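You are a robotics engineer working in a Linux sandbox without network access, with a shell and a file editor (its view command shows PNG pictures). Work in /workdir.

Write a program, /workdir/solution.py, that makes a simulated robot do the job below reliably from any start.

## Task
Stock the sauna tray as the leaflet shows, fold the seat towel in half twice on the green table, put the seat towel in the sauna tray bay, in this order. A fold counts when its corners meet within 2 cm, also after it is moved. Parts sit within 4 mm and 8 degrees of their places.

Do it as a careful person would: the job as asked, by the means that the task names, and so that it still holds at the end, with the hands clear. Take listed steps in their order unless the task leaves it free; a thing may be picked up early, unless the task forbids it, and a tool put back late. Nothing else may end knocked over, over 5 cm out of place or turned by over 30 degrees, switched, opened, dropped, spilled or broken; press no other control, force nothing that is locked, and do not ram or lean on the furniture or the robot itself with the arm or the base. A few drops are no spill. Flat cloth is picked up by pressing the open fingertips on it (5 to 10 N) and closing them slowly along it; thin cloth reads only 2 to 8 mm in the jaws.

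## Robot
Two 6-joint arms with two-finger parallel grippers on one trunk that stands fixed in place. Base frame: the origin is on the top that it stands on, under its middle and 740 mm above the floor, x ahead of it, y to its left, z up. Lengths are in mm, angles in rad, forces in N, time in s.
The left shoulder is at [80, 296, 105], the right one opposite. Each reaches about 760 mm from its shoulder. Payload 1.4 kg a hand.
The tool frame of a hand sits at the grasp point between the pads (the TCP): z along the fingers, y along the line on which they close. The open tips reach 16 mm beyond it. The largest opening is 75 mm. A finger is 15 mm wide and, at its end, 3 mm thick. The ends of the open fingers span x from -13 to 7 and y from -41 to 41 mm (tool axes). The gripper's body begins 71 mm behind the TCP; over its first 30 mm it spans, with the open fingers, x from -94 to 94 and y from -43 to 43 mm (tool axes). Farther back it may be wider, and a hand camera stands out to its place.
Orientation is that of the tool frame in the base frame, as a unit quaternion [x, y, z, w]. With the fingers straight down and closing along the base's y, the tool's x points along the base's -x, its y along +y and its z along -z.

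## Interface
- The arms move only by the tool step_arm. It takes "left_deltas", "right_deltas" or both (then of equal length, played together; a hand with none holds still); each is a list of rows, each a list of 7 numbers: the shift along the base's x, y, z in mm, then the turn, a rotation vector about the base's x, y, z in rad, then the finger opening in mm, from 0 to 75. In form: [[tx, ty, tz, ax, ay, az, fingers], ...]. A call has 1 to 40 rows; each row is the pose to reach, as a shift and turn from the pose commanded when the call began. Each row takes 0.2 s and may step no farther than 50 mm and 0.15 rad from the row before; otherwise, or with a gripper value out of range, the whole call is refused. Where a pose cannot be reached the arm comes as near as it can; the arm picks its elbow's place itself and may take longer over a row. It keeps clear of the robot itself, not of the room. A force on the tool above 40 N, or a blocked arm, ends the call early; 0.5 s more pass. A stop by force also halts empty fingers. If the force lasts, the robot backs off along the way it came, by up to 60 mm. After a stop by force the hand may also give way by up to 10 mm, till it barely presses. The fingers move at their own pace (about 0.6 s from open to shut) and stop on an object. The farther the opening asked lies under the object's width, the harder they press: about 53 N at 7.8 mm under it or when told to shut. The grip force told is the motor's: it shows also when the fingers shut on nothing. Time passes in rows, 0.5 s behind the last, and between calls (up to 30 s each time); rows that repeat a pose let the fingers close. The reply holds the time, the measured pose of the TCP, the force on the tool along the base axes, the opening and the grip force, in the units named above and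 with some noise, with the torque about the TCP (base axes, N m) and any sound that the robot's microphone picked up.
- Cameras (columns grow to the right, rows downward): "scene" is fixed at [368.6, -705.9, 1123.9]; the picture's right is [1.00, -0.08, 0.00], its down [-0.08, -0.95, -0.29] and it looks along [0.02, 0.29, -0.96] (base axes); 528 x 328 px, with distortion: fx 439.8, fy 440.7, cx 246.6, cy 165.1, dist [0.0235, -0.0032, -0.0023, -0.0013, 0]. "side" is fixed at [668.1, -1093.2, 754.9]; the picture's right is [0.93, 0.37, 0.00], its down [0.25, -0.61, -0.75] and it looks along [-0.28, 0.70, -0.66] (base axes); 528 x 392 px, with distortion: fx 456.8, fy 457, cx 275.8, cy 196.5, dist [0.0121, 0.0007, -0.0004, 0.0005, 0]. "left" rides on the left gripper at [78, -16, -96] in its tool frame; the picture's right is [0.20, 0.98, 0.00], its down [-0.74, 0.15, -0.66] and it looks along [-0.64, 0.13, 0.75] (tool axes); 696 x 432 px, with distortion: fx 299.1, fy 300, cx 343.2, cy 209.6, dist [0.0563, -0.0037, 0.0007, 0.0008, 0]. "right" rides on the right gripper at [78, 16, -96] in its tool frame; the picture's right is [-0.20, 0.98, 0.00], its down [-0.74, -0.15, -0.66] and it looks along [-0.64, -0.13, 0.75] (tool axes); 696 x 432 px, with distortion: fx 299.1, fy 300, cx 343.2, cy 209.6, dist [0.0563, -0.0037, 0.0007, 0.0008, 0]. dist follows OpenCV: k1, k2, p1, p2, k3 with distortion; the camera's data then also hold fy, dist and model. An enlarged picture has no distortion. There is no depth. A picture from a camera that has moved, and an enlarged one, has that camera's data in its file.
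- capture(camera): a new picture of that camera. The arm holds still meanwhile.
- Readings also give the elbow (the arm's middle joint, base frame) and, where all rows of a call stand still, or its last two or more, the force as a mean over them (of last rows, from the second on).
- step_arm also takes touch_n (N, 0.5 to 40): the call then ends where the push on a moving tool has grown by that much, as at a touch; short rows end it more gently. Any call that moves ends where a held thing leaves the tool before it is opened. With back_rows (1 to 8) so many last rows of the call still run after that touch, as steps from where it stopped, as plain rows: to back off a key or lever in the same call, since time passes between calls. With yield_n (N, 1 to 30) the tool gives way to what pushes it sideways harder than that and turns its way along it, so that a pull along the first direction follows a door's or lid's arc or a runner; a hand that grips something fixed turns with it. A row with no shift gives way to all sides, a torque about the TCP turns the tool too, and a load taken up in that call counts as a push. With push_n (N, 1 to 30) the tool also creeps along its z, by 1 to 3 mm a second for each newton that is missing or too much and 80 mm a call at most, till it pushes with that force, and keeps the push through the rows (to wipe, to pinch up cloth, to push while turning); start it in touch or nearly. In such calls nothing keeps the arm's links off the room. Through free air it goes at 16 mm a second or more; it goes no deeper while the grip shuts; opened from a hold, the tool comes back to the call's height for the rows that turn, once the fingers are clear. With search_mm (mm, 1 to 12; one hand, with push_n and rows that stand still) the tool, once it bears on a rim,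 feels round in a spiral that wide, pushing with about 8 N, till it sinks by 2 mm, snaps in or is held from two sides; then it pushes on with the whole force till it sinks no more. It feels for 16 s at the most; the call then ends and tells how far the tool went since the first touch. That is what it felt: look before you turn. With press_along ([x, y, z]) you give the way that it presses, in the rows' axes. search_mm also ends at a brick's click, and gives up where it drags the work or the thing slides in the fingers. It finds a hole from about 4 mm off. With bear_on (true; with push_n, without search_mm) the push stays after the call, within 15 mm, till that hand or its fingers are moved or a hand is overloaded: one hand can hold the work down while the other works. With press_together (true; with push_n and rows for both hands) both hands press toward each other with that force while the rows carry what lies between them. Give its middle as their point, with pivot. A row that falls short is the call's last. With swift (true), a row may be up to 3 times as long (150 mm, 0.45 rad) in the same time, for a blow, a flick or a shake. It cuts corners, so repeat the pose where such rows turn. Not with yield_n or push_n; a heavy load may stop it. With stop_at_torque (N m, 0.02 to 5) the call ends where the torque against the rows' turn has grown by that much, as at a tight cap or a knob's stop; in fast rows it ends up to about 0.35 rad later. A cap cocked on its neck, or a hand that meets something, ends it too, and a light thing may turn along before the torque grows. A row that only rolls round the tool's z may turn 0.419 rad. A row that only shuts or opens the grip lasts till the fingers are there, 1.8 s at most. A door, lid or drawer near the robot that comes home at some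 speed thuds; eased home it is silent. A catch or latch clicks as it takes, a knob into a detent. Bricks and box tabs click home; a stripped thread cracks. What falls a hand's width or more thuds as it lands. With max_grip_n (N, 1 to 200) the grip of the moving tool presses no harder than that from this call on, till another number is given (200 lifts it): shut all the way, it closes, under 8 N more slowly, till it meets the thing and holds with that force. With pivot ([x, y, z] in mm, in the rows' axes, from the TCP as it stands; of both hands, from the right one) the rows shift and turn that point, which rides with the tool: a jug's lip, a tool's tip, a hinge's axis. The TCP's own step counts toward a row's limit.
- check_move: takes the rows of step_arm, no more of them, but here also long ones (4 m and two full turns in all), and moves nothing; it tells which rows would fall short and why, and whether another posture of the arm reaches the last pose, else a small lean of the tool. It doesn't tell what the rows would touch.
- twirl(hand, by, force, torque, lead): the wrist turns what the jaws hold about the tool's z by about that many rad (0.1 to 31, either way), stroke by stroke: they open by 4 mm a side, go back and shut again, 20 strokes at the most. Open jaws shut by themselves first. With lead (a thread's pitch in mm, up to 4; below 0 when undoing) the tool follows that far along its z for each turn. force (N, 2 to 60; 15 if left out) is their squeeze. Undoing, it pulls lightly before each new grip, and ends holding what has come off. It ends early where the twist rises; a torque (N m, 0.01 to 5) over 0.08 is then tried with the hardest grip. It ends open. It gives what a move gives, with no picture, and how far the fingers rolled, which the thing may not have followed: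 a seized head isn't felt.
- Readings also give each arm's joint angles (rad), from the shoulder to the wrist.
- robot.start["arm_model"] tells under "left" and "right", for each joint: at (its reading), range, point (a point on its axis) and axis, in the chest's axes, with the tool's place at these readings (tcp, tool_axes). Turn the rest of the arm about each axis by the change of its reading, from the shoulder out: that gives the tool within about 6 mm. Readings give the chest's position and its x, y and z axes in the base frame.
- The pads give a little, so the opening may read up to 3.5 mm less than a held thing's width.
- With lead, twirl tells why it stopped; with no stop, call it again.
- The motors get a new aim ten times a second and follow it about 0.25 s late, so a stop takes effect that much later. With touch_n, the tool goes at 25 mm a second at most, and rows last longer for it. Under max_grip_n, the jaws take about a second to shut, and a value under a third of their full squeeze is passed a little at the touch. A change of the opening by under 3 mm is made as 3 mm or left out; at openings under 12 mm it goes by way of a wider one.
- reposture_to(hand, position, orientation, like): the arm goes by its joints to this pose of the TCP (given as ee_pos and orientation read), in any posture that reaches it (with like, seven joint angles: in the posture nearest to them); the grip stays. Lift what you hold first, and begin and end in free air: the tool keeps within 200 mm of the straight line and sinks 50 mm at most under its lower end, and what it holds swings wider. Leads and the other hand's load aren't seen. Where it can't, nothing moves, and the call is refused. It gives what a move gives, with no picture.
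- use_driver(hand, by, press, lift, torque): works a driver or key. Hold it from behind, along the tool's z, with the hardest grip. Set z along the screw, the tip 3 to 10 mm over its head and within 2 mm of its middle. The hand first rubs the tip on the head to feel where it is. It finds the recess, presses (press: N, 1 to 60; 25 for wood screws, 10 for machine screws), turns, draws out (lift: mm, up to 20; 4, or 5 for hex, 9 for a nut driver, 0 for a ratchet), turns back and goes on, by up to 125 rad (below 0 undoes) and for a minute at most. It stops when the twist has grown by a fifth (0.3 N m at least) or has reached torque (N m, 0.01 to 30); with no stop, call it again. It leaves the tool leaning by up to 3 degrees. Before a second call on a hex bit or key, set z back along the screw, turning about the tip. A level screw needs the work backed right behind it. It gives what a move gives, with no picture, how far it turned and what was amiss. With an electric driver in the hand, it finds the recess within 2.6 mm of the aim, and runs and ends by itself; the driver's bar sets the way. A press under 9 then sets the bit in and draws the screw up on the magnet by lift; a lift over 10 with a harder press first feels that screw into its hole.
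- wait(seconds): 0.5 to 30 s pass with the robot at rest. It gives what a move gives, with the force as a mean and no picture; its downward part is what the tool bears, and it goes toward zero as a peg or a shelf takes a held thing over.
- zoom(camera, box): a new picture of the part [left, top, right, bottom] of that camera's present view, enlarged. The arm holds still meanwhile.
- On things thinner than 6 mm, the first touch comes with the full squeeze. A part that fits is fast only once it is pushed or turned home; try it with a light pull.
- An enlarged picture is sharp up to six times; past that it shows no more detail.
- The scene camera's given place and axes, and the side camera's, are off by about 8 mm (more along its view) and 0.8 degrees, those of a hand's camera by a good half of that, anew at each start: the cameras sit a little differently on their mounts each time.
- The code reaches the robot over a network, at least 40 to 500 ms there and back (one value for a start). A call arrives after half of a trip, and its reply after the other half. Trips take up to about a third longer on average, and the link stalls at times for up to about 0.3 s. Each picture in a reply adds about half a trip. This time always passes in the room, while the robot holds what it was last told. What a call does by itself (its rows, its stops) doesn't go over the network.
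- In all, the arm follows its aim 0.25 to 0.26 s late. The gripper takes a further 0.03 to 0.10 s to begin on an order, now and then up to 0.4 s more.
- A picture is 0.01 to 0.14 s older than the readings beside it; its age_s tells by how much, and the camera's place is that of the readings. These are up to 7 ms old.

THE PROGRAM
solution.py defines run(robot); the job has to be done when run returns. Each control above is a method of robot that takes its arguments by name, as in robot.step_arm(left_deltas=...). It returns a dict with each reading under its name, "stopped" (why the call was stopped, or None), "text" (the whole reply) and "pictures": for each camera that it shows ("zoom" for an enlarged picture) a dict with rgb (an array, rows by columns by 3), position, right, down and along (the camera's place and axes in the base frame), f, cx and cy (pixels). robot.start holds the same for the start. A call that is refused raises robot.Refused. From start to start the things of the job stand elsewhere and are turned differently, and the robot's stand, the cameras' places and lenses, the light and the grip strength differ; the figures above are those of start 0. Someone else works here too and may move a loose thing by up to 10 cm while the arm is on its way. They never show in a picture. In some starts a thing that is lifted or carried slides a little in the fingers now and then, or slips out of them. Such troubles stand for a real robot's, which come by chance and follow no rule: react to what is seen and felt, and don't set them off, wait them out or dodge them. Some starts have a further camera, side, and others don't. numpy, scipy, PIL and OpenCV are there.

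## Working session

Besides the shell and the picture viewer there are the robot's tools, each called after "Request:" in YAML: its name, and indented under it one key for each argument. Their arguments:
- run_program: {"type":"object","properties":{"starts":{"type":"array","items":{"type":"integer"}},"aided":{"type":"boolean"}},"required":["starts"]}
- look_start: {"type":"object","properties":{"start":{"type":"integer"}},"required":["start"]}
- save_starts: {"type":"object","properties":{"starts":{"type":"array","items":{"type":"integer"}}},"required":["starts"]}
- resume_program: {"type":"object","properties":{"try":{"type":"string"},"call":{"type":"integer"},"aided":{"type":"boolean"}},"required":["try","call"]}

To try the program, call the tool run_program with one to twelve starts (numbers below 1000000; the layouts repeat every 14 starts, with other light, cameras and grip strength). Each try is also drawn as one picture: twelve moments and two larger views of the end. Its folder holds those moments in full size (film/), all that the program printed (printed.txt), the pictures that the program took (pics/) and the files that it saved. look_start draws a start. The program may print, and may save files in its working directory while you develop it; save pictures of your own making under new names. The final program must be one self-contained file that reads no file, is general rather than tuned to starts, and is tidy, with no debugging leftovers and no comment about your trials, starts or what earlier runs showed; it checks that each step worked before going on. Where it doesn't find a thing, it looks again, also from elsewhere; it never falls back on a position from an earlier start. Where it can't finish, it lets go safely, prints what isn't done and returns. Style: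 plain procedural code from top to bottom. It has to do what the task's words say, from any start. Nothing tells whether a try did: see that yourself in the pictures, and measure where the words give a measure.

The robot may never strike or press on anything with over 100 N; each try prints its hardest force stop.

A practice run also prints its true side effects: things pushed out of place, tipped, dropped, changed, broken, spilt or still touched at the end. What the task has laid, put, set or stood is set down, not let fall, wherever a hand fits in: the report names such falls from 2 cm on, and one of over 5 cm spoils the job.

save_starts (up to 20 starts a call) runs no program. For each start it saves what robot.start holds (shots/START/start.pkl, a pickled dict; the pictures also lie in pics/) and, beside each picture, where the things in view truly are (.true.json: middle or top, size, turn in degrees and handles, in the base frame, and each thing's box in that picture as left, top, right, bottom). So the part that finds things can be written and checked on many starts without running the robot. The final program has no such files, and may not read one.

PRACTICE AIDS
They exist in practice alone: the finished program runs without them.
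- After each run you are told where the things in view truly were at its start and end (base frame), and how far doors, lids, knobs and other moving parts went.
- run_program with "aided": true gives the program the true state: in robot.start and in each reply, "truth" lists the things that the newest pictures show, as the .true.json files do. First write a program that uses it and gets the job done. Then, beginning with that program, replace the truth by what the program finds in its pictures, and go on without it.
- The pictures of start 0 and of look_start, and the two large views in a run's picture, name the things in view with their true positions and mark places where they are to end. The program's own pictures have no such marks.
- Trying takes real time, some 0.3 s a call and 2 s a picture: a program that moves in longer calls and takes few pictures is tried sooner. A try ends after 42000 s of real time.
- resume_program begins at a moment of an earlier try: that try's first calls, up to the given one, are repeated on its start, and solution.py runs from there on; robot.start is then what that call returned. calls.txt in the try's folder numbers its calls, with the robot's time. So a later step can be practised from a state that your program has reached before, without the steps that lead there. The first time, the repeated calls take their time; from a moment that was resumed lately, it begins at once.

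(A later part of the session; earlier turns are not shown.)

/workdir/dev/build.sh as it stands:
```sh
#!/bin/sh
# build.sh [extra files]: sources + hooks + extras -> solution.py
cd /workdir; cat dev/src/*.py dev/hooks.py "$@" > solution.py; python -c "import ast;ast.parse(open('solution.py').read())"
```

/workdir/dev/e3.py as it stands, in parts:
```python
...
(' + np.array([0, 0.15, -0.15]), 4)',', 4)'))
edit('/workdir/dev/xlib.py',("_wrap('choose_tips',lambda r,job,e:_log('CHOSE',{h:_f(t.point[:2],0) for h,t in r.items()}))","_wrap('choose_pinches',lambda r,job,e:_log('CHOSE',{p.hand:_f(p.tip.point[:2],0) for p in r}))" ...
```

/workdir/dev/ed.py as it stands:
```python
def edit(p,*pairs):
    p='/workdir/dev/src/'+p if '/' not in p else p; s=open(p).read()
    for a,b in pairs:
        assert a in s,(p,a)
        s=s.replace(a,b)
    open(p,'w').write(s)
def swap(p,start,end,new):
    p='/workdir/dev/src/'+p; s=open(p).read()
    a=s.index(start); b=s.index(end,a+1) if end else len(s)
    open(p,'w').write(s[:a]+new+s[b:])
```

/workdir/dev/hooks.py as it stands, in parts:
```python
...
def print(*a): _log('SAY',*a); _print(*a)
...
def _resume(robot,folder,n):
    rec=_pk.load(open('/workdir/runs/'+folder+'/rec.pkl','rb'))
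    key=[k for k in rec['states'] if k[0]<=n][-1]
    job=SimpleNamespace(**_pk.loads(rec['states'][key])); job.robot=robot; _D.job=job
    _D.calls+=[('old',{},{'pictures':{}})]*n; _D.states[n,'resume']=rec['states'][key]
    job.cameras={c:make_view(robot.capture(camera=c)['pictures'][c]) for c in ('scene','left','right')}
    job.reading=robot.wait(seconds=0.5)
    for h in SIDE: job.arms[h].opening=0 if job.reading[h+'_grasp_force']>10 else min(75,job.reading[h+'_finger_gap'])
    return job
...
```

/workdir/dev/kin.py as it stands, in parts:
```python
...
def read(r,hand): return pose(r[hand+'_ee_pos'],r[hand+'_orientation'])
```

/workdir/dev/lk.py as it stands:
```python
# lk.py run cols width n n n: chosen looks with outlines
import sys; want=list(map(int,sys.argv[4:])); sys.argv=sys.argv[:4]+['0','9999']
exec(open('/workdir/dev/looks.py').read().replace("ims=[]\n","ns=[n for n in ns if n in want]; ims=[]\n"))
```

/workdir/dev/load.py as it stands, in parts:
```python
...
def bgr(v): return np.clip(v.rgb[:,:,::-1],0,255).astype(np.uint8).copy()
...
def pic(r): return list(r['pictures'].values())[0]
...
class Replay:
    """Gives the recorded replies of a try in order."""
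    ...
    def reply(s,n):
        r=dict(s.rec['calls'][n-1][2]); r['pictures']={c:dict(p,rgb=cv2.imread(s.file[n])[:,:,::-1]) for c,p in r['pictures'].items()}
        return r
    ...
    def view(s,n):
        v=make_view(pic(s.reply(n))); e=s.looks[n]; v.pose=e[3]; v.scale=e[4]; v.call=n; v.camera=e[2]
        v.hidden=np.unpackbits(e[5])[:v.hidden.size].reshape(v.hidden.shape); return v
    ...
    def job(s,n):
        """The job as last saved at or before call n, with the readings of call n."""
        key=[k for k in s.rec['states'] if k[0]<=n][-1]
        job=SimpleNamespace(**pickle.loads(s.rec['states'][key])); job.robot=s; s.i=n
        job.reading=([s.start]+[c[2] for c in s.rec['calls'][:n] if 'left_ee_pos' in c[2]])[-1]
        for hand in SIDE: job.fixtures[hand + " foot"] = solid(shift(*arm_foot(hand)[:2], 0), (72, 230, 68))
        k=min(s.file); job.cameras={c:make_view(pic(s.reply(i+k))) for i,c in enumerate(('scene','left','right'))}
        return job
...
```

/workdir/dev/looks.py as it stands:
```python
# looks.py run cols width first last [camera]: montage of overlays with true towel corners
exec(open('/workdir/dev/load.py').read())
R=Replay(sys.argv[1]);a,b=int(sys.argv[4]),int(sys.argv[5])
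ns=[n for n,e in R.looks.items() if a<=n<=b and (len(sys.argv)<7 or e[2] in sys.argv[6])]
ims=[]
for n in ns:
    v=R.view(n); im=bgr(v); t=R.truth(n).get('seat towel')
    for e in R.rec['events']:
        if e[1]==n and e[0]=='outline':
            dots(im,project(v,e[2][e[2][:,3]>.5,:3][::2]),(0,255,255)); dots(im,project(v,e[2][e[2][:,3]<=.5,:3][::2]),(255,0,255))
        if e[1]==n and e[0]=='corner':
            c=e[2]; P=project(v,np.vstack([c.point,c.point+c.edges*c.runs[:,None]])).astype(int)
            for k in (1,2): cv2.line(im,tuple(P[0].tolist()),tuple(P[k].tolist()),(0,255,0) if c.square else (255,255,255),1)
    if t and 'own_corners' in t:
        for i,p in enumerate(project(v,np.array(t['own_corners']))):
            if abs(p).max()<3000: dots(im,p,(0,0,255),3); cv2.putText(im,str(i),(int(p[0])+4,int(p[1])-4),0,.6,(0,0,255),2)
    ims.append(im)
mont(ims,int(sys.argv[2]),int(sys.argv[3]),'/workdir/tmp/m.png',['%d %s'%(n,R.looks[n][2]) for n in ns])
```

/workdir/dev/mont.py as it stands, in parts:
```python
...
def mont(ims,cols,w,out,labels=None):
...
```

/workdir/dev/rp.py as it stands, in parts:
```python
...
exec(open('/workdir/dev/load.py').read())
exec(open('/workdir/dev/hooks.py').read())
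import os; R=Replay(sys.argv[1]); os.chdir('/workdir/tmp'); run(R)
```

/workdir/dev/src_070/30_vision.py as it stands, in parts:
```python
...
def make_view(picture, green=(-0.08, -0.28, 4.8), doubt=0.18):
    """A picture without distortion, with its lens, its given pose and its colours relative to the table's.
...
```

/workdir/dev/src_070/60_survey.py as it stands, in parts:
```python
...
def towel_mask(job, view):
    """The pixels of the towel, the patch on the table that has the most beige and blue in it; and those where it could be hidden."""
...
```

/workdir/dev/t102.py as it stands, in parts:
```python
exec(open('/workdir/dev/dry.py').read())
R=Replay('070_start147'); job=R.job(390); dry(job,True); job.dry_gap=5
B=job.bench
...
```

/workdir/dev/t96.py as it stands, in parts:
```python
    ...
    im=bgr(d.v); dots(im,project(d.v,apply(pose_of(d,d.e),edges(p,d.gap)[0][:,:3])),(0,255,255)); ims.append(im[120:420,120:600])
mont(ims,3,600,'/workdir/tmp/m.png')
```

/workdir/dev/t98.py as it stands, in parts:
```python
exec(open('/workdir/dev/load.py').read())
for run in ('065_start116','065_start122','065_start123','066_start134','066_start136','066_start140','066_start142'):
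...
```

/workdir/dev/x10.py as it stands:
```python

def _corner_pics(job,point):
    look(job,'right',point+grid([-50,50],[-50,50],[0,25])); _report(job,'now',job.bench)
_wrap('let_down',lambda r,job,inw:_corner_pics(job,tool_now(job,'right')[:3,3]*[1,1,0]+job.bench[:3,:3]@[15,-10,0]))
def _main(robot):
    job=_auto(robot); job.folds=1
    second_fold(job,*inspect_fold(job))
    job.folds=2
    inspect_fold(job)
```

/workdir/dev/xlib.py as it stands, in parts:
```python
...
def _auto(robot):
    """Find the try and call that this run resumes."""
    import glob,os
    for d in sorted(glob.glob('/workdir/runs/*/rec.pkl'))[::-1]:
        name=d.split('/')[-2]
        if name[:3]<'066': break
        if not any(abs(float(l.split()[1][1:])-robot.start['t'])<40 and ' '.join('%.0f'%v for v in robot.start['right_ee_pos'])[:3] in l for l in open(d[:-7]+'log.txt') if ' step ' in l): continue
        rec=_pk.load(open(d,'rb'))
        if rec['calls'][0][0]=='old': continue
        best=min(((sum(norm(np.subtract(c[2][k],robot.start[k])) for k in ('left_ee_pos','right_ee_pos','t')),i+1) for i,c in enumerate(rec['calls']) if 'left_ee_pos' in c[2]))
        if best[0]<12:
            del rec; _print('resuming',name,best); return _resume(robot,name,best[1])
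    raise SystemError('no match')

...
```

Request:
resume_program:
  try: "070_start151"
  call: 378
  aided: true

```text
start 151: the program ran to its end; ended at 740 s after 12 calls; force stops 0; side effects: none; picture: runs/072_start151/film.png
truly, at the start (base frame, mm): tar shampoo bottle middle [280.0, -460.0, 57.0], turned -133.0 degrees; lotion bottle middle [419.0, -204.0, 52.0], turned -52.0 degrees; birch scent bottle middle [304.0, -328.0, 49.0], turned 95.0 degrees; sauna honey bottle middle [175.0, -342.0, 40.0], turned 51.0 degrees; tar soap bar middle [350.0, -264.0, 35.0], turned -135.0 degrees; sauna sand timer middle [374.0, -346.0, 9.0], turned -49.0 degrees; nail brush middle [199.0, -427.0, 43.0], turned -88.0 degrees; pumice stone middle [234.0, -389.0, 38.0], turned -64.0 degrees; seat towel middle [276.0, -142.0, 21.0], its own corners [[243.0, -131.0, 3.0], [152.0, -144.0, 4.0], [249.0, -253.0, 4.0], [352.0, -19.0, 3.0]], 28% lying open; green table top [375.0, -191.0, 0.0], turned -45.0 degrees; sauna tray bay top [541.0, -463.0, 5.0], turned -45.0 degrees; sauna tray middle [502.0, -502.0, 15.0], turned -45.0 degrees
truly, at the end (base frame, mm): tar shampoo bottle middle [467.0, -675.0, 63.0], turned -104.0 degrees; lotion bottle middle [331.0, -538.0, 58.0], turned -112.0 degrees; birch scent bottle middle [422.0, -628.0, 55.0], turned -70.0 degrees; sauna honey bottle middle [378.0, -584.0, 46.0], turned -40.0 degrees; tar soap bar middle [504.0, -629.0, 41.0], turned 135.0 degrees; sauna sand timer middle [459.0, -583.0, 71.0], turned -45.0 degrees; nail brush middle [418.0, -540.0, 49.0], turned -45.0 degrees; pumice stone middle [373.0, -497.0, 44.0], turned -45.0 degrees; seat towel middle [317.0, -106.0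, 6.0], its own corners [[132.0, -130.0, 16.0], [440.0, -253.0, 8.0], [436.0, -254.0, 3.0], [123.0, -136.0, 3.0]], 52% lying open; green table top [375.0, -191.0, 0.0], turned -45.0 degrees; sauna tray bay top [541.0, -463.0, 5.0], turned -45.0 degrees
resuming 070_start152 (np.float64(8.83201857451115), 396)
<run_path>.Trouble: the towel is not to be seen
408 t740 END cpu 1 rss 196 8
```

```bash
cd /workdir; ls -ld --time-style=full-iso runs/07[12]*/log.txt; for d in runs/07[12]*; do grep -v -E "  step| corner" $d/log.txt | cut -c1-170; done
```

```text
-rw-r--r-- 1 agent agent 1099 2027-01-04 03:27:50.848696581 +0000 runs/071_start147/log.txt
-rw-r--r-- 1 agent agent 1087 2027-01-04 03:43:45.474741601 +0000 runs/072_start151/log.txt
392 t628 INSPECT_FOLD
394 t628  outline s394 542 TRUE 131 -133 16 | 436 -264 10 | 432 -263 3 | 122 -138 3 open 0.52
394 t628 SIDES 340 338 200 198
394 t628 STACK fold1 top-bottom near 6 8 13 far 4 1 7
394 t628 SECOND_FOLD
394 t628 TAKE_TIP left
398 t635 CRASH <run_path>.Trouble: the towel is not to be seen < 1065, in towel_mask < 1785, in towel_outline < 2042, in nearby_tip < 2059, in closer_look < 2065, in take
398 t635 END cpu 1 rss 200 8
400 t724 INSPECT_FOLD
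403 t725  outline s403 493 TRUE 132 -130 16 | 440 -253 8 | 436 -254 3 | 123 -136 3 open 0.52
408 t740 CRASH <run_path>.Trouble: the towel is not to be seen < 1065, in towel_mask < 1785, in towel_outline < 2030, in towel_outlines < 2356, in inspect_fold < 2636, in
408 t740 END cpu 1 rss 196 8
```

```bash
cd /workdir; cat dev/src/60_survey.py; grep -n "def make_view" -A42 dev/src/30_vision.py
```

```text
# ---------------------------------------------------------------- finding things

PARKED = {"right": np.array([-2.3, -0.2, 1.4, 1.0, 1.57, 0.0]), "left": np.array([0.75, -0.85, 1.8, 1.3, 1.57, 0.0])}
HEADINGS = np.arange(24) * np.pi / 12


def level(pose):
    """The pose set upright on the table."""
    return shift(pose[0, 3], pose[1, 3], 0) @ turn(2, heading(pose[:3, 0]))


def middle_of(thing, pose):
    return apply(pose, np.array([[0, 0, thing.size[2] / 2]]))[..., 0, :]


def around(thing, pose, margin):
    """The corners of a box that encloses the thing with a margin."""
    return apply(pose, grid([-1, 1], [-1, 1], [-1, 1]) * (thing.size / 2 + margin) + [0, 0, thing.size[2] / 2])


def resting_doubt(thing, pose, sideways, yaw):
    return doubt_about(pose, shift(*middle_of(thing, pose)), (sideways, sideways, 0.8), (0.006, 0.006, yaw))


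def distinct(thing, poses, scores, spacing, count):
    """The best few of the poses that differ from one another by the spacing or more."""
    poses, chosen = poses[np.argsort(-scores)], []
    while len(poses) and len(chosen) < count:
        chosen.append(poses[0])
        poses = poses[norm(around(thing, poses, 0) - around(thing, poses[0], 0), axis=2).max(1) > spacing]
    return chosen


def merit(found):
    return found.colour + found.share


def hide_parts(job, view, behind=None):
    """Mask the known parts, or only those that stand nearer to the camera than the given pose."""
    covered = SimpleNamespace(**vars(view))
    covered.hidden = view.hidden.copy()
    for name, pose in job.poses.items():
        if behind is None or norm((pose - view.pose)[:2, 3]) < norm((behind - view.pose)[:2, 3]) - 1:
            for piece in PARTS[name].pieces:
                hide(covered, apply(pose, piece))
    return covered


def find_tray(job):
    """The tray's pose as the scene camera sees it."""
    view = look(job, "scene")
    centre = unproject(view, cv2.minMaxLoc(cv2.GaussianBlur(likeness(view, "tray"), (0, 0), 20))[3], 0)
    x, y, yaw = grid(np.arange(-75, 76, 15), np.arange(-75, 76, 15), HEADINGS).T
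    poses = shift(centre[0] + x, centre[1] + y, 0) @ turn(2, yaw)
    pose = poses[colour_scores(view, TRAY, poses, 3).argmax()]
    view = hide_parts(job, look(job, "scene", around(TRAY, pose, 40)))
    found = locate(view, TRAY, pose, doubt_about(pose, view.pose, 6, 0.012) + resting_doubt(TRAY, pose, 12, 0.08))
    if found.share < 0.55:
        raise Trouble("the tray is not to be seen")
    return found.pose


def note_room(job, view):
    """Add what the view shows of the table's top and of the wall at its edge."""
    green = cv2.morphologyEx(np.uint8((likeness(view, "table") > 0.6) & (view.hidden == 0)), cv2.MORPH_OPEN, np.ones((7, 7)))
    wall = cv2.morphologyEx(np.uint8(likeness(view, "wall") > 0.7) & np.uint8(view.colour[..., 0] > 0.68), cv2.MORPH_OPEN, np.ones((3, 3)))
    pixels = np.argwhere(green - cv2.erode(green, None))[:, ::-1]
    points = unproject(view, pixels, 0)[:, :2]
    close = (norm(points, axis=1) < 1300) & (norm(points - view.pose[:2, 3], axis=1) < 2.5 * view.pose[2, 3])
    walled = cv2.dilate(wall, np.ones((15, 15)))[pixels[:, 1], pixels[:, 0]] > 0
    job.table = cv2.convexHull(np.vstack([job.table, points[close]]).astype(np.float32))[:, 0]
    job.wall_foot = np.vstack([job.wall_foot, points[close & walled & (norm(points, axis=1) < 850)]])
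    if len(job.wall_foot) > 30:
        foot = np.unique(np.round(job.wall_foot / 5), axis=0) * 5
        a, b = foot[np.random.default_rng(0).integers(len(foot), size=(2, 200))]
        across = unit(b - a + 0.1)[:, ::-1] * [1, -1]
        near = abs(foot @ across.T - (a * across).sum(1)) < 10
        dx, dy, x, y = cv2.fitLine(np.float32(foot[near[:, near.sum(0).argmax()]]), cv2.DIST_L2, 0, 0.01, 0.01)[:, 0]
        along = np.array([dx, dy]) * np.sign(dx * y - dy * x)
        job.fixtures["wall"] = solid(shift(x, y, -100) @ turn(2, heading(along)) @ shift(0, 200, 0), (4000, 400, 2000))


def on_table(job, points):
    """How far inside the table's known top the points lie."""
    outward = unit(np.roll(job.table, -1, 0) - job.table)[:, ::-1] * [1, -1]
    return ((job.table * outward).sum(1) - points[..., :2] @ outward.T).min(-1)


def find_leaflet(job, view):
    x, y, yaw = grid(np.arange(-200, 1100, 30), np.arange(-900, 900, 30), HEADINGS).T
    poses = shift(x, y, 0) @ turn(2, yaw) @ turn(0, LEAFLET_LEAN)
    white = sample(cv2.blur(likeness(view, "paper"), (25, 25)), project(view, middle_of(LEAFLET, poses))[:, None])[:, 0]
    facing = (unit(poses[:, :2, 3] - job.tray[:2, 3]) * unit(poses[:, :2, 1])).sum(1)
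    poses = poses[(white > 0.3) & (on_table(job, middle_of(LEAFLET, poses)) > 0) & (facing > 0.3)]
    found = max((locate(view, LEAFLET, pose, resting_doubt(LEAFLET, pose, 15, 0.1))
                 for pose in distinct(LEAFLET, poses, colour_scores(view, LEAFLET, poses, 2), 60, 4)), key=merit, default=None)
    if not found or found.colour < 0.3:
        raise Trouble("the leaflet is not to be seen")
    job.leaflet = found.pose
    job.fixtures["leaflet"] = solid(found.pose @ shift(0, 40, -30), LEAFLET.size + [0, 80, 30])


def stances(part):
    """The ways in which a part can stand or lie with its middle over the origin."""
    lying = [turn(0, np.pi / 2) @ turn(2, k * np.pi / 2) for k in range(1 if part.round else 4 // len(part.turns))]
    poses = [turn(2, HEADINGS[:24 // len(part.turns)])]
    for T in lying:
        poses.append(shift(0, 0, abs(T[2, :3]) @ part.size / 2) @ turn(2, HEADINGS) @ T @ shift(0, 0, -part.size[2] / 2))
    return np.vstack(poses)


def candidates(job, view, name, places):
    """Likely poses of a part at some of these places, and their scores; upright ones on open table are favoured."""
    part = PARTS[name]
    places = np.c_[places[:, :2], ground(job, places)]
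    others = [part_solid(other, pose) for other, pose in job.poses.items() if other != name] + list(job.fixtures.values())
    places = places[distance(np.c_[places + [0, 0, 9], np.zeros(len(places))][:, None], others) > 8]
    alike = np.max([likeness(view, list(COLOURS)[int(i)]) for i in set(part.skin[:, 7])], 0) * (1 - view.hidden)
    poses = (shift(*places.T)[:, None] @ stances(part)).reshape(-1, 4, 4)
    poses = poses[sample(cv2.blur(alike, (3, 3)), project(view, middle_of(part, poses))[:, None])[:, 0] > 0.4]
    poses = poses[np.argsort(-colour_scores(view, part, poses, 8))[:1200]]
    openness = cv2.blur(np.float32(view.bare), (int(min(130 * view.scale, 200)),) * 2)
    favour = 0.3 * sample(openness, project(view, middle_of(part, poses))[:, None])[:, 0] + 0.05 * (poses[:, 2, 2] > 0.5)
    return poses, colour_scores(view, part, poses) + favour


def places_round(point, reach, step):
    offsets = np.arange(-reach, reach + 1, step)
    return grid(point[0] + offsets, point[1] + offsets, [0])


def find_near(job, view, name, point, reach):
    """The best sighting of a part within reach of a point, or None."""
    part = PARTS[name]
    poses, scores = candidates(job, view, name, places_round(point, reach, 4 if reach < 30 else 8))
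    sightings = [locate(view, part, pose, resting_doubt(part, pose, 3, 0.12)) for pose in distinct(part, poses, scores, 12, 4)]
    return max(sightings, key=merit, default=None)


def find_parts(job, camera):
    """Look all over the table for the parts whose places are not known; a doubtful sighting is kept as a hint."""
    places = places_round((400, -200), 650, 8)
    places = places[(on_table(job, places) > 0) & (norm(places - arm_foot("right"), axis=1) < 720)]
    whole = hide_parts(job, look(job, camera))
    eye = whole.pose[:3, 3]
    places = places[norm(places - eye, axis=1) < 2.2 * eye[2]]
    pixels = project(whole, places[:, None] + [[0, 0, 20], [0, 0, 40]])
    busy = sample(likeness(whole, "table") + whole.hidden, pixels, 1).min(1) < 0.3
    busy &= distance(np.c_[places + [0, 0, 20], np.zeros(len(places))][:, None], list(job.fixtures.values())) > 0
    tile_size = whole.size / (4.5 if camera == "scene" else 2)
    tiles, views = np.floor(pixels[:, 0] / tile_size), []
    for tile in np.unique(tiles[busy], axis=0):
        if (tiles[busy] == tile).all(1).sum() > 3:
            spots, rays = places[(tiles == tile).all(1)], unproject(whole, (tile + grid([-0.3, 1.3], [-0.3, 1.3])) * tile_size, 20) - eye
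            view = look(job, camera, eye + unit(rays) * norm(spots.mean(0) - eye))
            hide(view, around(LEAFLET, job.leaflet, 5))
            views.append((view, spots))
    for name in reversed(PARTS):
        if name in job.poses or not views:
            continue
        part, best, best_score = PARTS[name], None, 0
        poses, scores = map(np.concatenate, zip(*[candidates(job, view, name, spots) for view, spots in views]))
        for pose in distinct(part, poses, scores, 1.2 * part.size[2], 7):
            close = hide_parts(job, look(job, camera, around(part, pose, 30)), pose)
            found = find_near(job, close, name, middle_of(part, pose), 16)
            score = merit(found) - 0.12 * (ground(job, middle_of(part, found.pose)) > 0) if found else 0
            if score > best_score:
                best, best_score = found.pose, score
            if best_score > 1.28:
                break
        if best_score > 1.03:
            job.poses[name] = best
        elif best_score > 0.7 and camera == "scene":
            job.hints.append(middle_of(part, best))


def cloth_pixels(view, usable, scale):
    """The pixels that are clearly neither table nor shadow, grown to the sharpest edge round them."""
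    red, blue, light = cv2.split(view.colour)
    table = view.bare
    nearby = cv2.blur(np.float32(np.dstack([light * table * usable, table * usable])), (int(60 * scale) + 9,) * 2)
    light = light - np.minimum(nearby[..., 0] / (nearby[..., 1] + 0.02), 0)
    warmth = red + blue + 0.3 * np.minimum(light, 0)
    shadow = (warmth < 0.1) & (blue - red < 0.2) & (light < -0.3)
    cloth = ~table & (view.rgb.min(2) < 235) & ((warmth > 0.2) & (light > -0.4) | (blue - red > 0.28))
    seeds = np.int32(cv2.erode(np.uint8(table | shadow | ~usable), None) + 2 * cv2.erode(np.uint8(cloth & usable), None))
    labels = cv2.watershed(np.uint8(np.clip(view.colour * [200, 200, 90] + [90, 90, 160], 0, 255)), seeds)
    return (labels != 1) & usable


def towel_mask(job, view):
    """The pixels of the towel, the patch on the table that has the most beige and blue in it; and those where it could be hidden."""
    view, scale = hide_parts(job, view), view.lens[0, 0] / view.pose[2, 3]
    hide(view, around(TRAY, job.tray, 3))
    for thing in (job.fixtures["leaflet"], job.fixtures["trunk"]):
        hide(view, apply(inv(thing.inverse), grid([-1, 1], [-1, 1], [-1, 1]) * (thing.half + 5)))
    for hand in SIDE:
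        hide(view, arm_foot(hand) * [1, 1, 0] + grid([-42, 42], [-108, 108], [0, 12]))
    ground = unproject(view, np.dstack(np.meshgrid(*map(np.arange, view.size)))[::4, ::4], 0)
    usable = (cv2.resize(np.float32(on_table(job, ground)), view.hidden.shape[::-1]) > 0) & (view.hidden == 0)
    labels = patches(cloth_pixels(view, usable, scale), 2 * int(1.5 * scale) + 3)
    red, blue, light = view.colour[labels > 0].T
    beige = np.bincount(labels[labels > 0], (abs(red - blue - 0.22) < 0.2) | (light > 0.45), 1)
    stripes = np.bincount(labels[labels > 0], np.clip((blue - red) / 0.3, 0, 1) * ((light < 0.3) | (blue - red > 0.25)), 1)
    if (beige * stripes).max() < (20 * scale) ** 4:
        raise Trouble("the towel is not to be seen")
    disc = cv2.getStructuringElement(cv2.MORPH_ELLIPSE, (2 * int(12 * scale) + 1,) * 2)
    cloth = cv2.morphologyEx(np.uint8(labels == (beige * stripes).argmax()), cv2.MORPH_CLOSE, disc)
    return cv2.fillPoly(cloth, cv2.findContours(cloth, cv2.RETR_EXTERNAL, cv2.CHAIN_APPROX_NONE)[0], 1), np.uint8(~usable)


def view_towel(job):
    """The scene camera's view, enlarged on the towel."""
    view = look(job, "scene")
    points = unproject(view, np.argwhere(towel_mask(job, view)[0])[:, ::-1], 0)
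    return look(job, "scene", grid(*zip(points.min(0) - [50, 50, 0], points.max(0) + [50, 50, 0])))


def find_towel(job):
    """The towel as a solid."""
    view = view_towel(job)
    (x, y), size, degrees = cv2.minAreaRect(np.float32(unproject(view, np.argwhere(towel_mask(job, view)[0])[:, ::-1], 20)[:, :2]))
    return solid(shift(x, y, 0) @ turn(2, np.radians(degrees)), (size[0] - 15, size[1] - 15, 50), min(size) / 2 - 8)


def find_mount(job, hand):
    """Learn how a hand's camera sits on its mount from where it sees the open fingers."""
    set_fingers(job, hand, 75)
    view = make_view(job.robot.capture(camera=hand)["pictures"][hand])
    view.pose, tool = job.arms[hand].mount, np.eye(4)
    doubt = doubt_about(tool, view.pose, (4, 4, 9), 0.008)
    seen, _, share = fit_edges(view, FINGERS, match_edges(view, FINGERS, tool, np.linalg.cholesky(doubt)), tool, doubt, 4)
    if share < 0.6:
        raise Trouble(f"the {hand} camera does not show its fingers")
    job.arms[hand].mount = inv(seen) @ view.pose


def fit_arm(job, sightings):
    """Fit the right arm's errors, and the tray's place, to the hand camera's sightings of the tray."""
    q, seen, weights = (np.array(column) for column in zip(*sightings))
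    arm, spread = job.arms["right"], np.r_[ERROR_SPREAD, 15, 15, 0.015]

    def misfit(x):
        arm.errors, (dx, dy, yaw) = np.split(x * spread, [15])
        tray = job.tray @ shift(dx, dy, 0) @ turn(2, yaw)
        off = (weights @ to_vector(inv(tray) @ true_links(job, "right", q)[3] @ mount(job, "right") @ seen)[..., None])[..., 0]
        return np.r_[(off / (1 + (off ** 2).sum(1, keepdims=True) / 20) ** 0.25).ravel(), x]

    result = least_squares(misfit, np.zeros(18))
    good = norm(misfit(result.x)[:-18].reshape(-1, 6), axis=1) < 4.5
    dx, dy, yaw = (result.x * spread)[15:]
    return job.tray @ shift(dx, dy, 0) @ turn(2, yaw), good.sum()


def tour(job, hand, postures, count):
    """Stop in turn at so many of the postures, as unlike each other as can be."""
    chosen = [nearest(postures, joints_now(job, hand))]
    while len(chosen) < count:
        chosen.append(postures[norm(postures[:, None] - chosen, axis=2).min(1).argmax()])
    while chosen:
        travel(job, hand, chosen.pop(norm(chosen - joints_now(job, hand), axis=1).argmin()), 75)
        yield joints_now(job, hand)


def calibrate(job):
    """Learn where the right hand truly is by looking at the tray from many sides. Gives the tray's pose that fits best."""
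    sightings, tray, good = [], job.tray, 0
    for q in tour(job, "right", viewpoints(job, "right", apply(job.tray, np.array([[0, -50, 30]]))[0], 280, 420), 9):
        view = hide_parts(job, look(job, "right", around(TRAY, tray, 60)))
        found = locate(view, TRAY, tray, doubt_about(tray, view.pose, *((12, 0.055) if good < 4 else (6, 0.015))))
        if found.share > 0.55:
            doubt = 4 * inv(found.information + 1e-6 * np.eye(6)) + doubt_about(tray, view.pose, 0.7, 0.002)
            sightings.append((q, inv(view.pose) @ found.pose, inv(np.linalg.cholesky(doubt))))
            tray, good = fit_arm(job, sightings)
    if good < 6:
        raise Trouble("the right camera's views of the tray do not agree")
    return tray


def landmarks(view):
    """The rays, in the camera's frame, of the picture's distinctive points, and what each looks like."""
    free = 1 - cv2.dilate(view.hidden, np.ones((25, 25)))
    keys, looks = cv2.SIFT_create(contrastThreshold=0.015).detectAndCompute(np.uint8(view.rgb.mean(2)), free)
    if len(keys) < 2:
        return np.zeros((2, 3)), np.zeros((2, 128))
    flat = (np.array([key.pt for key in keys]) - view.lens[:2, 2]) / view.lens.diagonal()[:2]
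    return unit(np.c_[flat, np.ones(len(flat))]), np.sqrt(looks / looks.sum(1, keepdims=True))


def match_arms(job, shots):
    """Fit the left arm's errors so that rays to the same landmark meet. A shot is a hand, its joints and landmarks."""
    pairs = []
    for i, j in zip(*np.triu_indices(len(shots), 1)):
        (rays, looks), (other_rays, other_looks) = shots[i][2], shots[j][2]
        unlike = 2 - 2 * looks @ other_looks.T
        best, (first, second) = unlike.argmin(1), np.sort(unlike, 1)[:, :2].T
        sure = (first < 0.6 * second) & (unlike.argmin(0)[best] == np.arange(len(best)))
        pairs.append(np.c_[np.tile([i, j], (len(best), 1)), rays, other_rays[best]][sure])
    pairs, right = np.vstack(pairs), job.arms["right"].errors
    which, rays = pairs[:, :2].astype(int), pairs[:, 2:].reshape(-1, 2, 3, 1)

    def misses(x):
        job.arms["left"].errors, job.arms["right"].errors = x[:15] * ERROR_SPREAD, right + 0.15 * x[15:] * ERROR_SPREAD
        cameras = np.array([true_links(job, hand, q)[3] @ mount(job, hand) for hand, q, _ in shots])[which]
        turned = (cameras[..., :3, :3] @ rays)[..., 0]
        normals = np.cross(unit(np.diff(cameras[..., :3, 3], axis=1)), turned)
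        return (normals[:, 0] * turned[:, 1]).sum(1) / np.sqrt((normals ** 2).sum((1, 2)) + 1e-3)

    def misfit(x, scale):
        off = misses(x) / scale
        return np.r_[np.sign(off) * np.sqrt(np.log1p(off ** 2) / 2), x]

    x = np.zeros(30)
    for scale in (0.05, 0.015, 0.004):
        x = least_squares(misfit, x, args=(scale,), max_nfev=15).x
    across = np.array([hand for hand, *_ in shots])[which]
    agreeing = (abs(misses(x)) < 0.006)[across[:, 0] != across[:, 1]]
    return agreeing.sum() > max(80, 0.4 * len(agreeing))


def calibrate_left(job, point):
    """Learn where the left hand truly is from what both cameras see round a point."""
    shots = []
    for reach in (380, 450):
        for hand, count in (("right", 4), ("left", 7)):
            for q in tour(job, hand, viewpoints(job, hand, point, reach - 100, reach + 100, point[None]), count):
                shots.append((hand, q, landmarks(look(job, hand))))
            park(job, hand)
        if match_arms(job, shots):
            return
    raise Trouble("the two hand cameras do not agree")


def shift_world(job, change):
    """Correct all that the scene camera has found by the same small move."""
    job.tray, job.leaflet, job.scene_pose = change @ [job.tray, job.leaflet, job.scene_pose]
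    job.poses = {name: change @ pose for name, pose in job.poses.items()}
    job.table, job.wall_foot = (points @ change[:2, :2].T + change[:2, 3] for points in (job.table, job.wall_foot))
    for name, thing in dict(job.fixtures, towel=job.towel).items():
        if name in ("wall", "leaflet", "towel"):
            thing.inverse = np.float32(thing.inverse @ inv(change))


def survey(job):
    """Find tray, room and parts with the scene camera; the tray then serves to correct that camera's pose."""
    job.poses, job.arms["right"].errors = {}, np.zeros(15)
    seen = find_tray(job)
    job.tray = level(seen)
    job.scene_pose = job.tray @ inv(seen) @ job.scene_pose
    job.table, job.wall_foot = np.zeros((0, 2)), np.zeros((0, 2))
    view = look(job, "scene")
    note_room(job, view)
    find_leaflet(job, view)
    find_parts(job, "scene")
    job.towel = find_towel(job)


def begin(robot):
    job = SimpleNamespace(robot=robot, reading=robot.start, arms={}, cameras={}, poses={}, fixtures={},
                          stocked=[], barred=[], hints=[], load=None, towel=None, folds=0, rng=np.random.default_rng(0))
    for camera in ("scene", *SIDE):
        job.cameras[camera] = make_view(robot.capture(camera=camera)["pictures"][camera])
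    job.scene_pose = job.cameras["scene"].pose
    for hand in SIDE:
        given = inv(links(hand, joints_now(job, hand))[3]) @ job.cameras[hand].pose
        job.arms[hand] = SimpleNamespace(errors=np.zeros(15), mount=given, opening=75.0, sheets=1)
        job.fixtures[hand + " foot"] = solid(shift(*arm_foot(hand)[:2], 0), (72, 230, 68))
    job.fixtures.update(trunk=solid(np.eye(4), (120, 120, 110), 30), mast=solid(np.eye(4), (60, 60, 2000), 30))
    return job


def rise(job, hand):
    """Lift the hand straight out of the things on the table, tipping it forward to reach that high."""
    tool = tool_now(job, hand)
    outward = turn(2, heading(tool[:3, 3] - arm_foot(hand)))
    lifted = outward @ turn(1, -0.9) @ inv(outward) @ tool
    lifted[:3, 3] = tool[:3, 3] + [0, 0, 150]
    follow(job, {hand: straight(job, hand, lifted)})
21:def make_view(picture, green=(-0.08, -0.28, 4.8), doubt=0.18):
22-    """A picture without distortion, with its lens, its given pose and its colours relative to the table's.
23-
24-    The table's colour is looked for within the doubt of the given green.
25-    """
26-    lens = np.array([[picture["f"], 0, picture["cx"]], [0, picture.get("fy", picture["f"]), picture["cy"]], [0, 0, 1]])
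27-    rgb, hidden = picture["rgb"].astype(np.float32), np.zeros(picture["rgb"].shape[:2], np.uint8)
28-    if "dist" in picture:
29-        maps = cv2.initUndistortRectifyMap(lens, np.array(picture["dist"], float), None, lens, hidden.shape[::-1], cv2.CV_32FC1)
30-        rgb = cv2.remap(rgb, *maps, cv2.INTER_LINEAR, borderMode=cv2.BORDER_REPLICATE)
31-        hidden = cv2.remap(hidden, *maps, cv2.INTER_NEAREST, borderValue=1)
32-    rgb = cv2.GaussianBlur(rgb, (0, 0), 0.7)
33-    pose = shift(*picture["position"])
34-    pose[:3, :3] = Rotation.from_matrix(np.array([picture["right"], picture["down"], picture["along"]]).T).as_matrix()
35-    log = np.log(rgb + 8)
36-    colour = np.dstack([log[..., 0] - log[..., 1], log[..., 2] - log[..., 1], log.mean(2)])
37-    samples = colour[::3, ::3]
38-    for reach in (doubt, doubt, 0.08):
39-        table = (norm(samples[..., :2] - green[:2], axis=2) < reach) & (samples[..., 2] > 3.6)
40-        green = np.median(samples[table], 0) if table.mean() > 0.02 else np.float32(green)
41-    return SimpleNamespace(rgb=rgb, lens=lens, pose=pose, green=green, colour=colour - green, size=np.array(rgb.shape[1::-1]),
42-                           hidden=hidden, bare=bare_table(rgb, colour - green), floor=-np.inf, likeness={},
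43-                           scale=lens[0, 0] / (abs(pose[2, 3]) + 100))
44-
45-
46-def to_pixels(view, points):
47-    """Pixels of points that are given in the camera's frame."""
48-    return points[..., :2] / np.maximum(points[..., 2:], 1) * view.lens.diagonal()[:2] + view.lens[:2, 2]
49-
50-
51-def project(view, points):
52-    return to_pixels(view, apply(inv(view.pose), np.asarray(points, float)))
53-
54-
55-def unproject(view, pixels, height):
56-    """Where the pixels' rays meet a level plane."""
57-    flat = (np.asarray(pixels, float) - view.lens[:2, 2]) / view.lens.diagonal()[:2]
58-    rays = np.concatenate([flat, np.ones_like(flat[..., :1])], -1) @ view.pose[:3, :3].T
59-    return view.pose[:3, 3] + rays * (height - view.pose[2, 3]) / np.minimum(rays[..., 2:], -1e-3)
60-
61-
62-def sample(image, pixels, outside=0):
63-    if not pixels.size:
```

```bash
cd /workdir; cat > dev/t103.py <<'EOF'
exec(open('/workdir/dev/load.py').read())
R=Replay('071_start147'); job=R.job(398); v=R.view(398); print({c:x.green for c,x in job.cameras.items()},v.green)
O=Replay('070_start147'); j0=O.job(390); print({c:x.green for c,x in j0.cameras.items()})
ims=[bgr(job.cameras['left'])]
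for g in (job.cameras['left'].green,j0.cameras['left'].green):
    w=make_view(pic(R.reply(398)),g,0.13); w.pose=v.pose; w.hidden=v.hidden; print(w.green)
    im=bgr(w)
    try:
        m,b=towel_mask(job,w); cv2.drawContours(im,cv2.findContours(m,cv2.RETR_LIST,cv2.CHAIN_APPROX_NONE)[0],-1,(0,0,255),1)
    except Trouble as t: print(t)
    ims+=[im,np.dstack([np.uint8(w.bare)*255]*3)]
mont(ims,3,600,'/workdir/tmp/m.png') if 0 else cv2.imwrite('/workdir/tmp/m.png',np.vstack([np.hstack(ims[1:3]),np.hstack(ims[3:5])]))
EOF
python dev/t103.py; cat dev/mont.py | head -20
```

```text
{'scene': array([-0.11, -0.31,  4.67], dtype=float32), 'left': array([ 0.06, -0.15,  4.67], dtype=float32), 'right': array([-0.19, -0.13,  5.21], dtype=float32)} [-0.11 -0.31  4.85]
{'scene': array([-0.1 , -0.31,  4.53], dtype=float32), 'left': array([-0.09, -0.3 ,  5.08], dtype=float32), 'right': array([-0.15, -0.3 ,  4.77], dtype=float32)}
[ 0.09 -0.18  5.25]
the towel is not to be seen
[-0.11 -0.31  4.85]
import sys,cv2,numpy as np
def mont(ims,cols,w,out,labels=None):
    r=[]
    h=int(w*ims[0].shape[0]/ims[0].shape[1])
    for i,im in enumerate(ims):
        s=min(w/im.shape[1],h/im.shape[0])
        x=cv2.resize(im,None,fx=s,fy=s,interpolation=cv2.INTER_CUBIC if s>1 else cv2.INTER_AREA)
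        c=np.zeros((h,w,3),np.uint8); x=x[:h,:w]
        if x.ndim==2: x=cv2.cvtColor(x,cv2.COLOR_GRAY2BGR)
        c[:x.shape[0],:x.shape[1]]=x
        if labels: cv2.putText(c,str(labels[i]),(4,16),0,.5,(0,255,255),1)
        r.append(c)
    while len(r)%cols: r.append(r[0]*0)
    cv2.imwrite(out,np.vstack([np.hstack(r[i:i+cols]) for i in range(0,len(r),cols)]))
if __name__=='__main__':
    import os
    fs=sys.argv[4:]
    mont([cv2.imread(f) for f in fs],int(sys.argv[2]),int(sys.argv[3]),sys.argv[1],[os.path.basename(f)[:-4] for f in fs])
```

View /workdir/tmp/m.png

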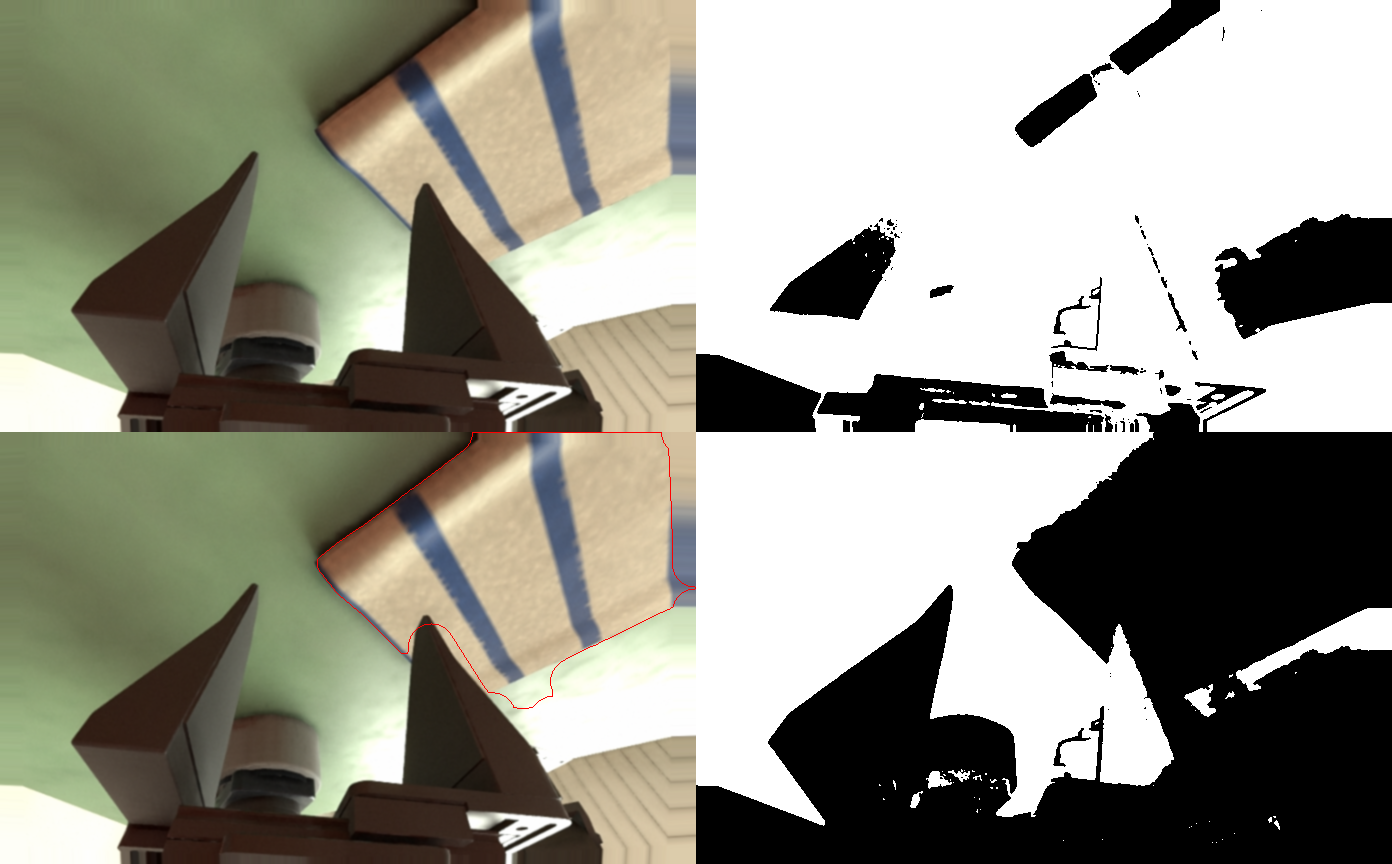

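```bash
cd /workdir/dev && python - <<'EOF'
from ed import *
edit('/workdir/dev/hooks.py',("""    job.reading=robot.wait(seconds=0.5)
""","""    import glob
    for i,c in enumerate(job.cameras):
        p=dict(rec['calls'][i][2]['pictures'][c],rgb=cv2.imread(glob.glob('/workdir/runs/%s/pics/%03d_%s.png'%(folder,i+1,c))[0])[:,:,::-1]); job.cameras[c].green=make_view(p).green
    job.reading=robot.wait(seconds=0.5)
"""))
edit('/workdir/dev/xlib.py',('if best[0]<12:','if best[0]<4:'))
EOF
ls ../runs/070_start147/pics | head -12; cd ..; sh dev/build.sh dev/xlib.py dev/x10.py
```

```text
000_left.json
000_left.png
000_right.json
000_right.png
000_scene.json
000_scene.png
000_side.json
000_side.png
001_scene.json
001_scene.png
002_left.json
002_left.png
```

Request:
resume_program:
  try: "070_start147"
  call: 390
  aided: true

```text
start 147: the program ran to its end; ended at 707 s after 51 calls; force stops 0; side effects: none; picture: runs/073_start147/film.png
truly, at the start (base frame, mm): tar shampoo bottle middle [359.0, -279.0, 57.0], turned 29.0 degrees; lotion bottle middle [349.0, -385.0, 52.0], turned -66.0 degrees; birch scent bottle middle [234.0, -344.0, 49.0], turned -147.0 degrees; sauna honey bottle middle [148.0, -348.0, 40.0], turned -157.0 degrees; tar soap bar middle [287.0, -465.0, 35.0], turned 36.0 degrees; sauna sand timer middle [446.0, -292.0, 9.0], turned -32.0 degrees; nail brush middle [223.0, -458.0, 43.0], turned 60.0 degrees; pumice stone middle [261.0, -387.0, 38.0], turned 59.0 degrees; seat towel middle [279.0, -169.0, 21.0], its own corners [[249.0, -160.0, 3.0], [154.0, -158.0, 5.0], [246.0, -286.0, 5.0], [402.0, -49.0, 3.0]], 30% lying open; green table top [375.0, -191.0, 0.0], turned -45.0 degrees; sauna tray bay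 top [541.0, -463.0, 5.0], turned -45.0 degrees; sauna tray middle [502.0, -502.0, 15.0], turned -45.0 degrees
truly, at the end (base frame, mm): tar shampoo bottle middle [466.0, -675.0, 63.0], turned -2.0 degrees; lotion bottle middle [331.0, -539.0, 58.0], turned -96.0 degrees; birch scent bottle middle [421.0, -630.0, 55.0], turned 18.0 degrees; sauna honey bottle middle [378.0, -585.0, 46.0], turned 95.0 degrees; tar soap bar middle [506.0, -627.0, 41.0], turned -45.0 degrees; sauna sand timer middle [459.0, -581.0, 71.0], turned -45.0 degrees; nail brush middle [418.0, -540.0, 49.0], turned -45.0 degrees; pumice stone middle [374.0, -498.0, 44.0], turned 135.0 degrees; seat towel middle [396.0, -150.0, 13.0], its own corners [[443.0, -269.0, 13.0], [426.0, -264.0, 8.0], [423.0, -264.0, 3.0], [423.0, -260.0, 34.0]], 27% lying open; green table top [375.0, -191.0, 0.0], turned -45.0 degrees; sauna tray bay top [541.0, -463.0, 5.0], turned -45.0 degrees
resuming 070_start147 (np.float64(1.0944607643293986), 388)
439 t706 END cpu 2 rss 212 8
```

Request:
resume_program:
  try: "070_start151"
  call: 378
  aided: true

```text
start 151: the program ran to its end; ended at 814 s after 52 calls; force stops 0; side effects: none; picture: runs/074_start151/film.png
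truly, at the start (base frame, mm): tar shampoo bottle middle [280.0, -460.0, 57.0], turned -133.0 degrees; lotion bottle middle [419.0, -204.0, 52.0], turned -52.0 degrees; birch scent bottle middle [304.0, -328.0, 49.0], turned 95.0 degrees; sauna honey bottle middle [175.0, -342.0, 40.0], turned 51.0 degrees; tar soap bar middle [350.0, -264.0, 35.0], turned -135.0 degrees; sauna sand timer middle [374.0, -346.0, 9.0], turned -49.0 degrees; nail brush middle [199.0, -427.0, 43.0], turned -88.0 degrees; pumice stone middle [234.0, -389.0, 38.0], turned -64.0 degrees; seat towel middle [276.0, -142.0, 21.0], its own corners [[243.0, -131.0, 3.0], [152.0, -144.0, 4.0], [249.0, -253.0, 4.0], [352.0, -19.0, 3.0]], 28% lying open; green table top [375.0, -191.0, 0.0], turned -45.0 degrees; sauna tray bay top [541.0, -463.0, 5.0], turned -45.0 degrees; sauna tray middle [502.0, -502.0, 15.0], turned -45.0 degrees
truly, at the end (base frame, mm): tar shampoo bottle middle [467.0, -675.0, 63.0], turned -104.0 degrees; lotion bottle middle [331.0, -538.0, 58.0], turned -112.0 degrees; birch scent bottle middle [422.0, -628.0, 55.0], turned -70.0 degrees; sauna honey bottle middle [378.0, -584.0, 46.0], turned -40.0 degrees; tar soap bar middle [504.0, -629.0, 41.0], turned 135.0 degrees; sauna sand timer middle [459.0, -583.0, 71.0], turned -45.0 degrees; nail brush middle [418.0, -540.0, 49.0], turned -45.0 degrees; pumice stone middle [373.0, -497.0, 44.0], turned -45.0 degrees; seat towel middle [397.0, -144.0, 13.0], its own corners [[437.0, -266.0, 13.0], [433.0, -254.0, 8.0], [430.0, -255.0, 3.0], [418.0, -267.0, 29.0]], 27% lying open; green table top [375.0, -191.0, 0.0], turned -45.0 degrees; sauna tray bay top [541.0, -463.0, 5.0], turned -45.0 degrees
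resuming 070_start151 (np.float64(1.1472135955000033), 376)
428 t813 END cpu 3 rss 196 8
```

```bash
cd /workdir; for d in runs/07[34]*; do grep -v -E "  step| corner| outline" $d/log.txt | cut -c1-170; done
```

```text
392 t628 INSPECT_FOLD
394 t628 SIDES 340 338 199 198
394 t628 STACK fold1 top-bottom near 6 8 13 far 4 1 7
394 t628 SECOND_FOLD
394 t628 TAKE_TIP left
398 t635 CLOSER
398 t635 PINCH
403 t644 PINCHED left 4.4 2.9 -2.7 0.6 yaw -161 lean 18
404 t644 TOOK left []  gap 4.4
405 t647 TAKE_TIP right
409 t657 CLOSER
409 t657 PINCH
416 t670 PINCHED right 6.2 1.1 1.1 0.8 yaw 84 lean 19
417 t670 TOOK right [0 3] -3 1 -10 | 10 2 14 gap 6.2
421 t682 CLOSER
423 t686 GRIP right [0 1 2 3] -3 -0 -10 | 17 -48 29 | 19 -46 37 | 8 2 14 gap 6.0
423 t686 LET_DOWN
426 t690 STACK now 19 -11 3 | 22 -10 10 | -24 7 31 | -18 14 55 max 49
427 t690 CLOSER
430 t692 GRIP right [0 1 2 3] -1 -1 -10 | 16 -46 28 | 19 -45 36 | 10 1 13 gap 6.0
430 t692 LET_DOWN
433 t695 STACK now -5 -2 3 | -3 -1 8 | 15 2 13 | -7 1 34 max 22
433 t695 INSPECT_FOLD
438 t706 SIDES 170 178 201 195
438 t706 STACK fold2 -5 -2 3 | -3 -1 8 | 15 2 13 | -7 1 34 max 22
439 t706 PEEK  TRUE 443 -269 13 | 426 -264 8 | 423 -264 3 | 423 -260 34 open 0.27
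439 t706 END cpu 2 rss 212 8
380 t724 INSPECT_FOLD
383 t725 SIDES 342 339 200 199
383 t725 STACK fold1 top-bottom near 6 9 13 far 3 3 5
383 t725 SECOND_FOLD
383 t725 TAKE_TIP left
387 t734 CLOSER
387 t734 PINCH
392 t744 PINCHED left 4.3 2.2 -3.1 0.4 yaw -161 lean 18
393 t744 TOOK left []  gap 4.3
394 t748 TAKE_TIP right
398 t758 CLOSER
398 t758 PINCH
405 t770 PINCHED right 9.0 -0.9 3.5 0.9 yaw 57 lean 22
406 t770 TOOK right [0 3] 8 4 -15 | 18 19 10 gap 9.0
410 t784 CLOSER
412 t789 GRIP right [0 1 2 3] 5 -0 -17 | 25 -35 31 | 28 -33 36 | 17 13 9 gap 7.5
412 t789 LET_DOWN
415 t793 STACK now 23 5 3 | 24 8 9 | -30 -11 36 | -16 -1 62 max 57
416 t793 CLOSER
419 t796 GRIP right [0 1 2 3] 8 1 -17 | 21 -39 28 | 24 -38 34 | 20 14 9 gap 7.5
419 t796 LET_DOWN
422 t800 STACK now -2 5 3 | 0 7 8 | 9 -2 13 | -8 -11 29 max 20
422 t800 INSPECT_FOLD
427 t813 SIDES 158 179 199 196
427 t813 STACK fold2 -2 5 3 | 0 7 8 | 9 -2 13 | -8 -11 29 max 20
428 t813 PEEK  TRUE 437 -266 13 | 433 -254 8 | 430 -255 3 | 418 -267 29 open 0.27
428 t813 END cpu 3 rss 196 8
```

```bash
cd /workdir; python dev/lk.py 073_start147 3 600 417 421 423 426 427 433; cp tmp/m.png tmp/a.png; python dev/lk.py 074_start151 3 600 406 412 422; python -c "
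import cv2,numpy as np
cv2.imwrite('tmp/m.png',np.vstack([cv2.imread('tmp/a.png'),cv2.imread('tmp/m.png')]))"; sed -n '/^421/,/^433/p' runs/073_start147/log.txt | cut -c1-190
```

```text
421 t682  outline r421 426 TRUE 390 -214 79 | 427 -264 10 | 424 -263 3 | 381 -218 55 open 0.26
421 t682 CLOSER
421 t682  corner 426 -267 square 90 runs [112  74] true#1 err -0.8 -3.2 0.0
422 t686   step l 16 d 18.5 -8.6 -26.6 at 479 -79 36 F 2 -2 -0 gap 4.2 56.8  
422 t686   step r 16 d 11.6 -10.2 -25.2 at 403 -227 44 F 1 1 0 gap 6.0 56.5  
423 t686 GRIP right [0 1 2 3] -3 -0 -10 | 17 -48 29 | 19 -46 37 | 8 2 14 gap 6.0
423 t686 LET_DOWN
424 t688   step l 4 d 17.7 7.3 7.1 at 500 -70 45 F -3 1 1 gap 44.5 0.1  
425 t690   step l 6 d -8.4 28.4 57.5 at 493 -40 99 F -1 0 -1 gap 44.5 0.0  
426 t690 STACK now 19 -11 3 | 22 -10 10 | -24 7 31 | -18 14 55 max 49
427 t690  outline r427 409 TRUE 401 -225 55 | 427 -264 10 | 424 -263 3 | 392 -229 31 open 0.25
427 t690 CLOSER
427 t690  corner 428 -267 square 90 runs [118  50] true#1 err 0.5 -3.2 0.0
428 t691   step r 1 d 2.3 -0.1 -0.9 at 402 -230 42 F -1 1 -0 gap 6.0 56.2  
429 t692   step r 1 d 0.9 2.0 1.0 at 402 -228 43 F 0 0 1 gap 6.0 56.1  
430 t692 GRIP right [0 1 2 3] -1 -1 -10 | 16 -46 28 | 19 -45 36 | 10 1 13 gap 6.0
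430 t692 LET_DOWN
431 t693   step r 4 d 15.2 -12.2 4.4 at 416 -240 48 F -2 -1 0 gap 44.5 0.0  
432 t695   step r 6 d 1.9 -6.2 69.7 at 417 -247 116 F -2 0 -1 gap 44.5 0.0  
433 t695 STACK now -5 -2 3 | -3 -1 8 | 15 2 13 | -7 1 34 max 22
```

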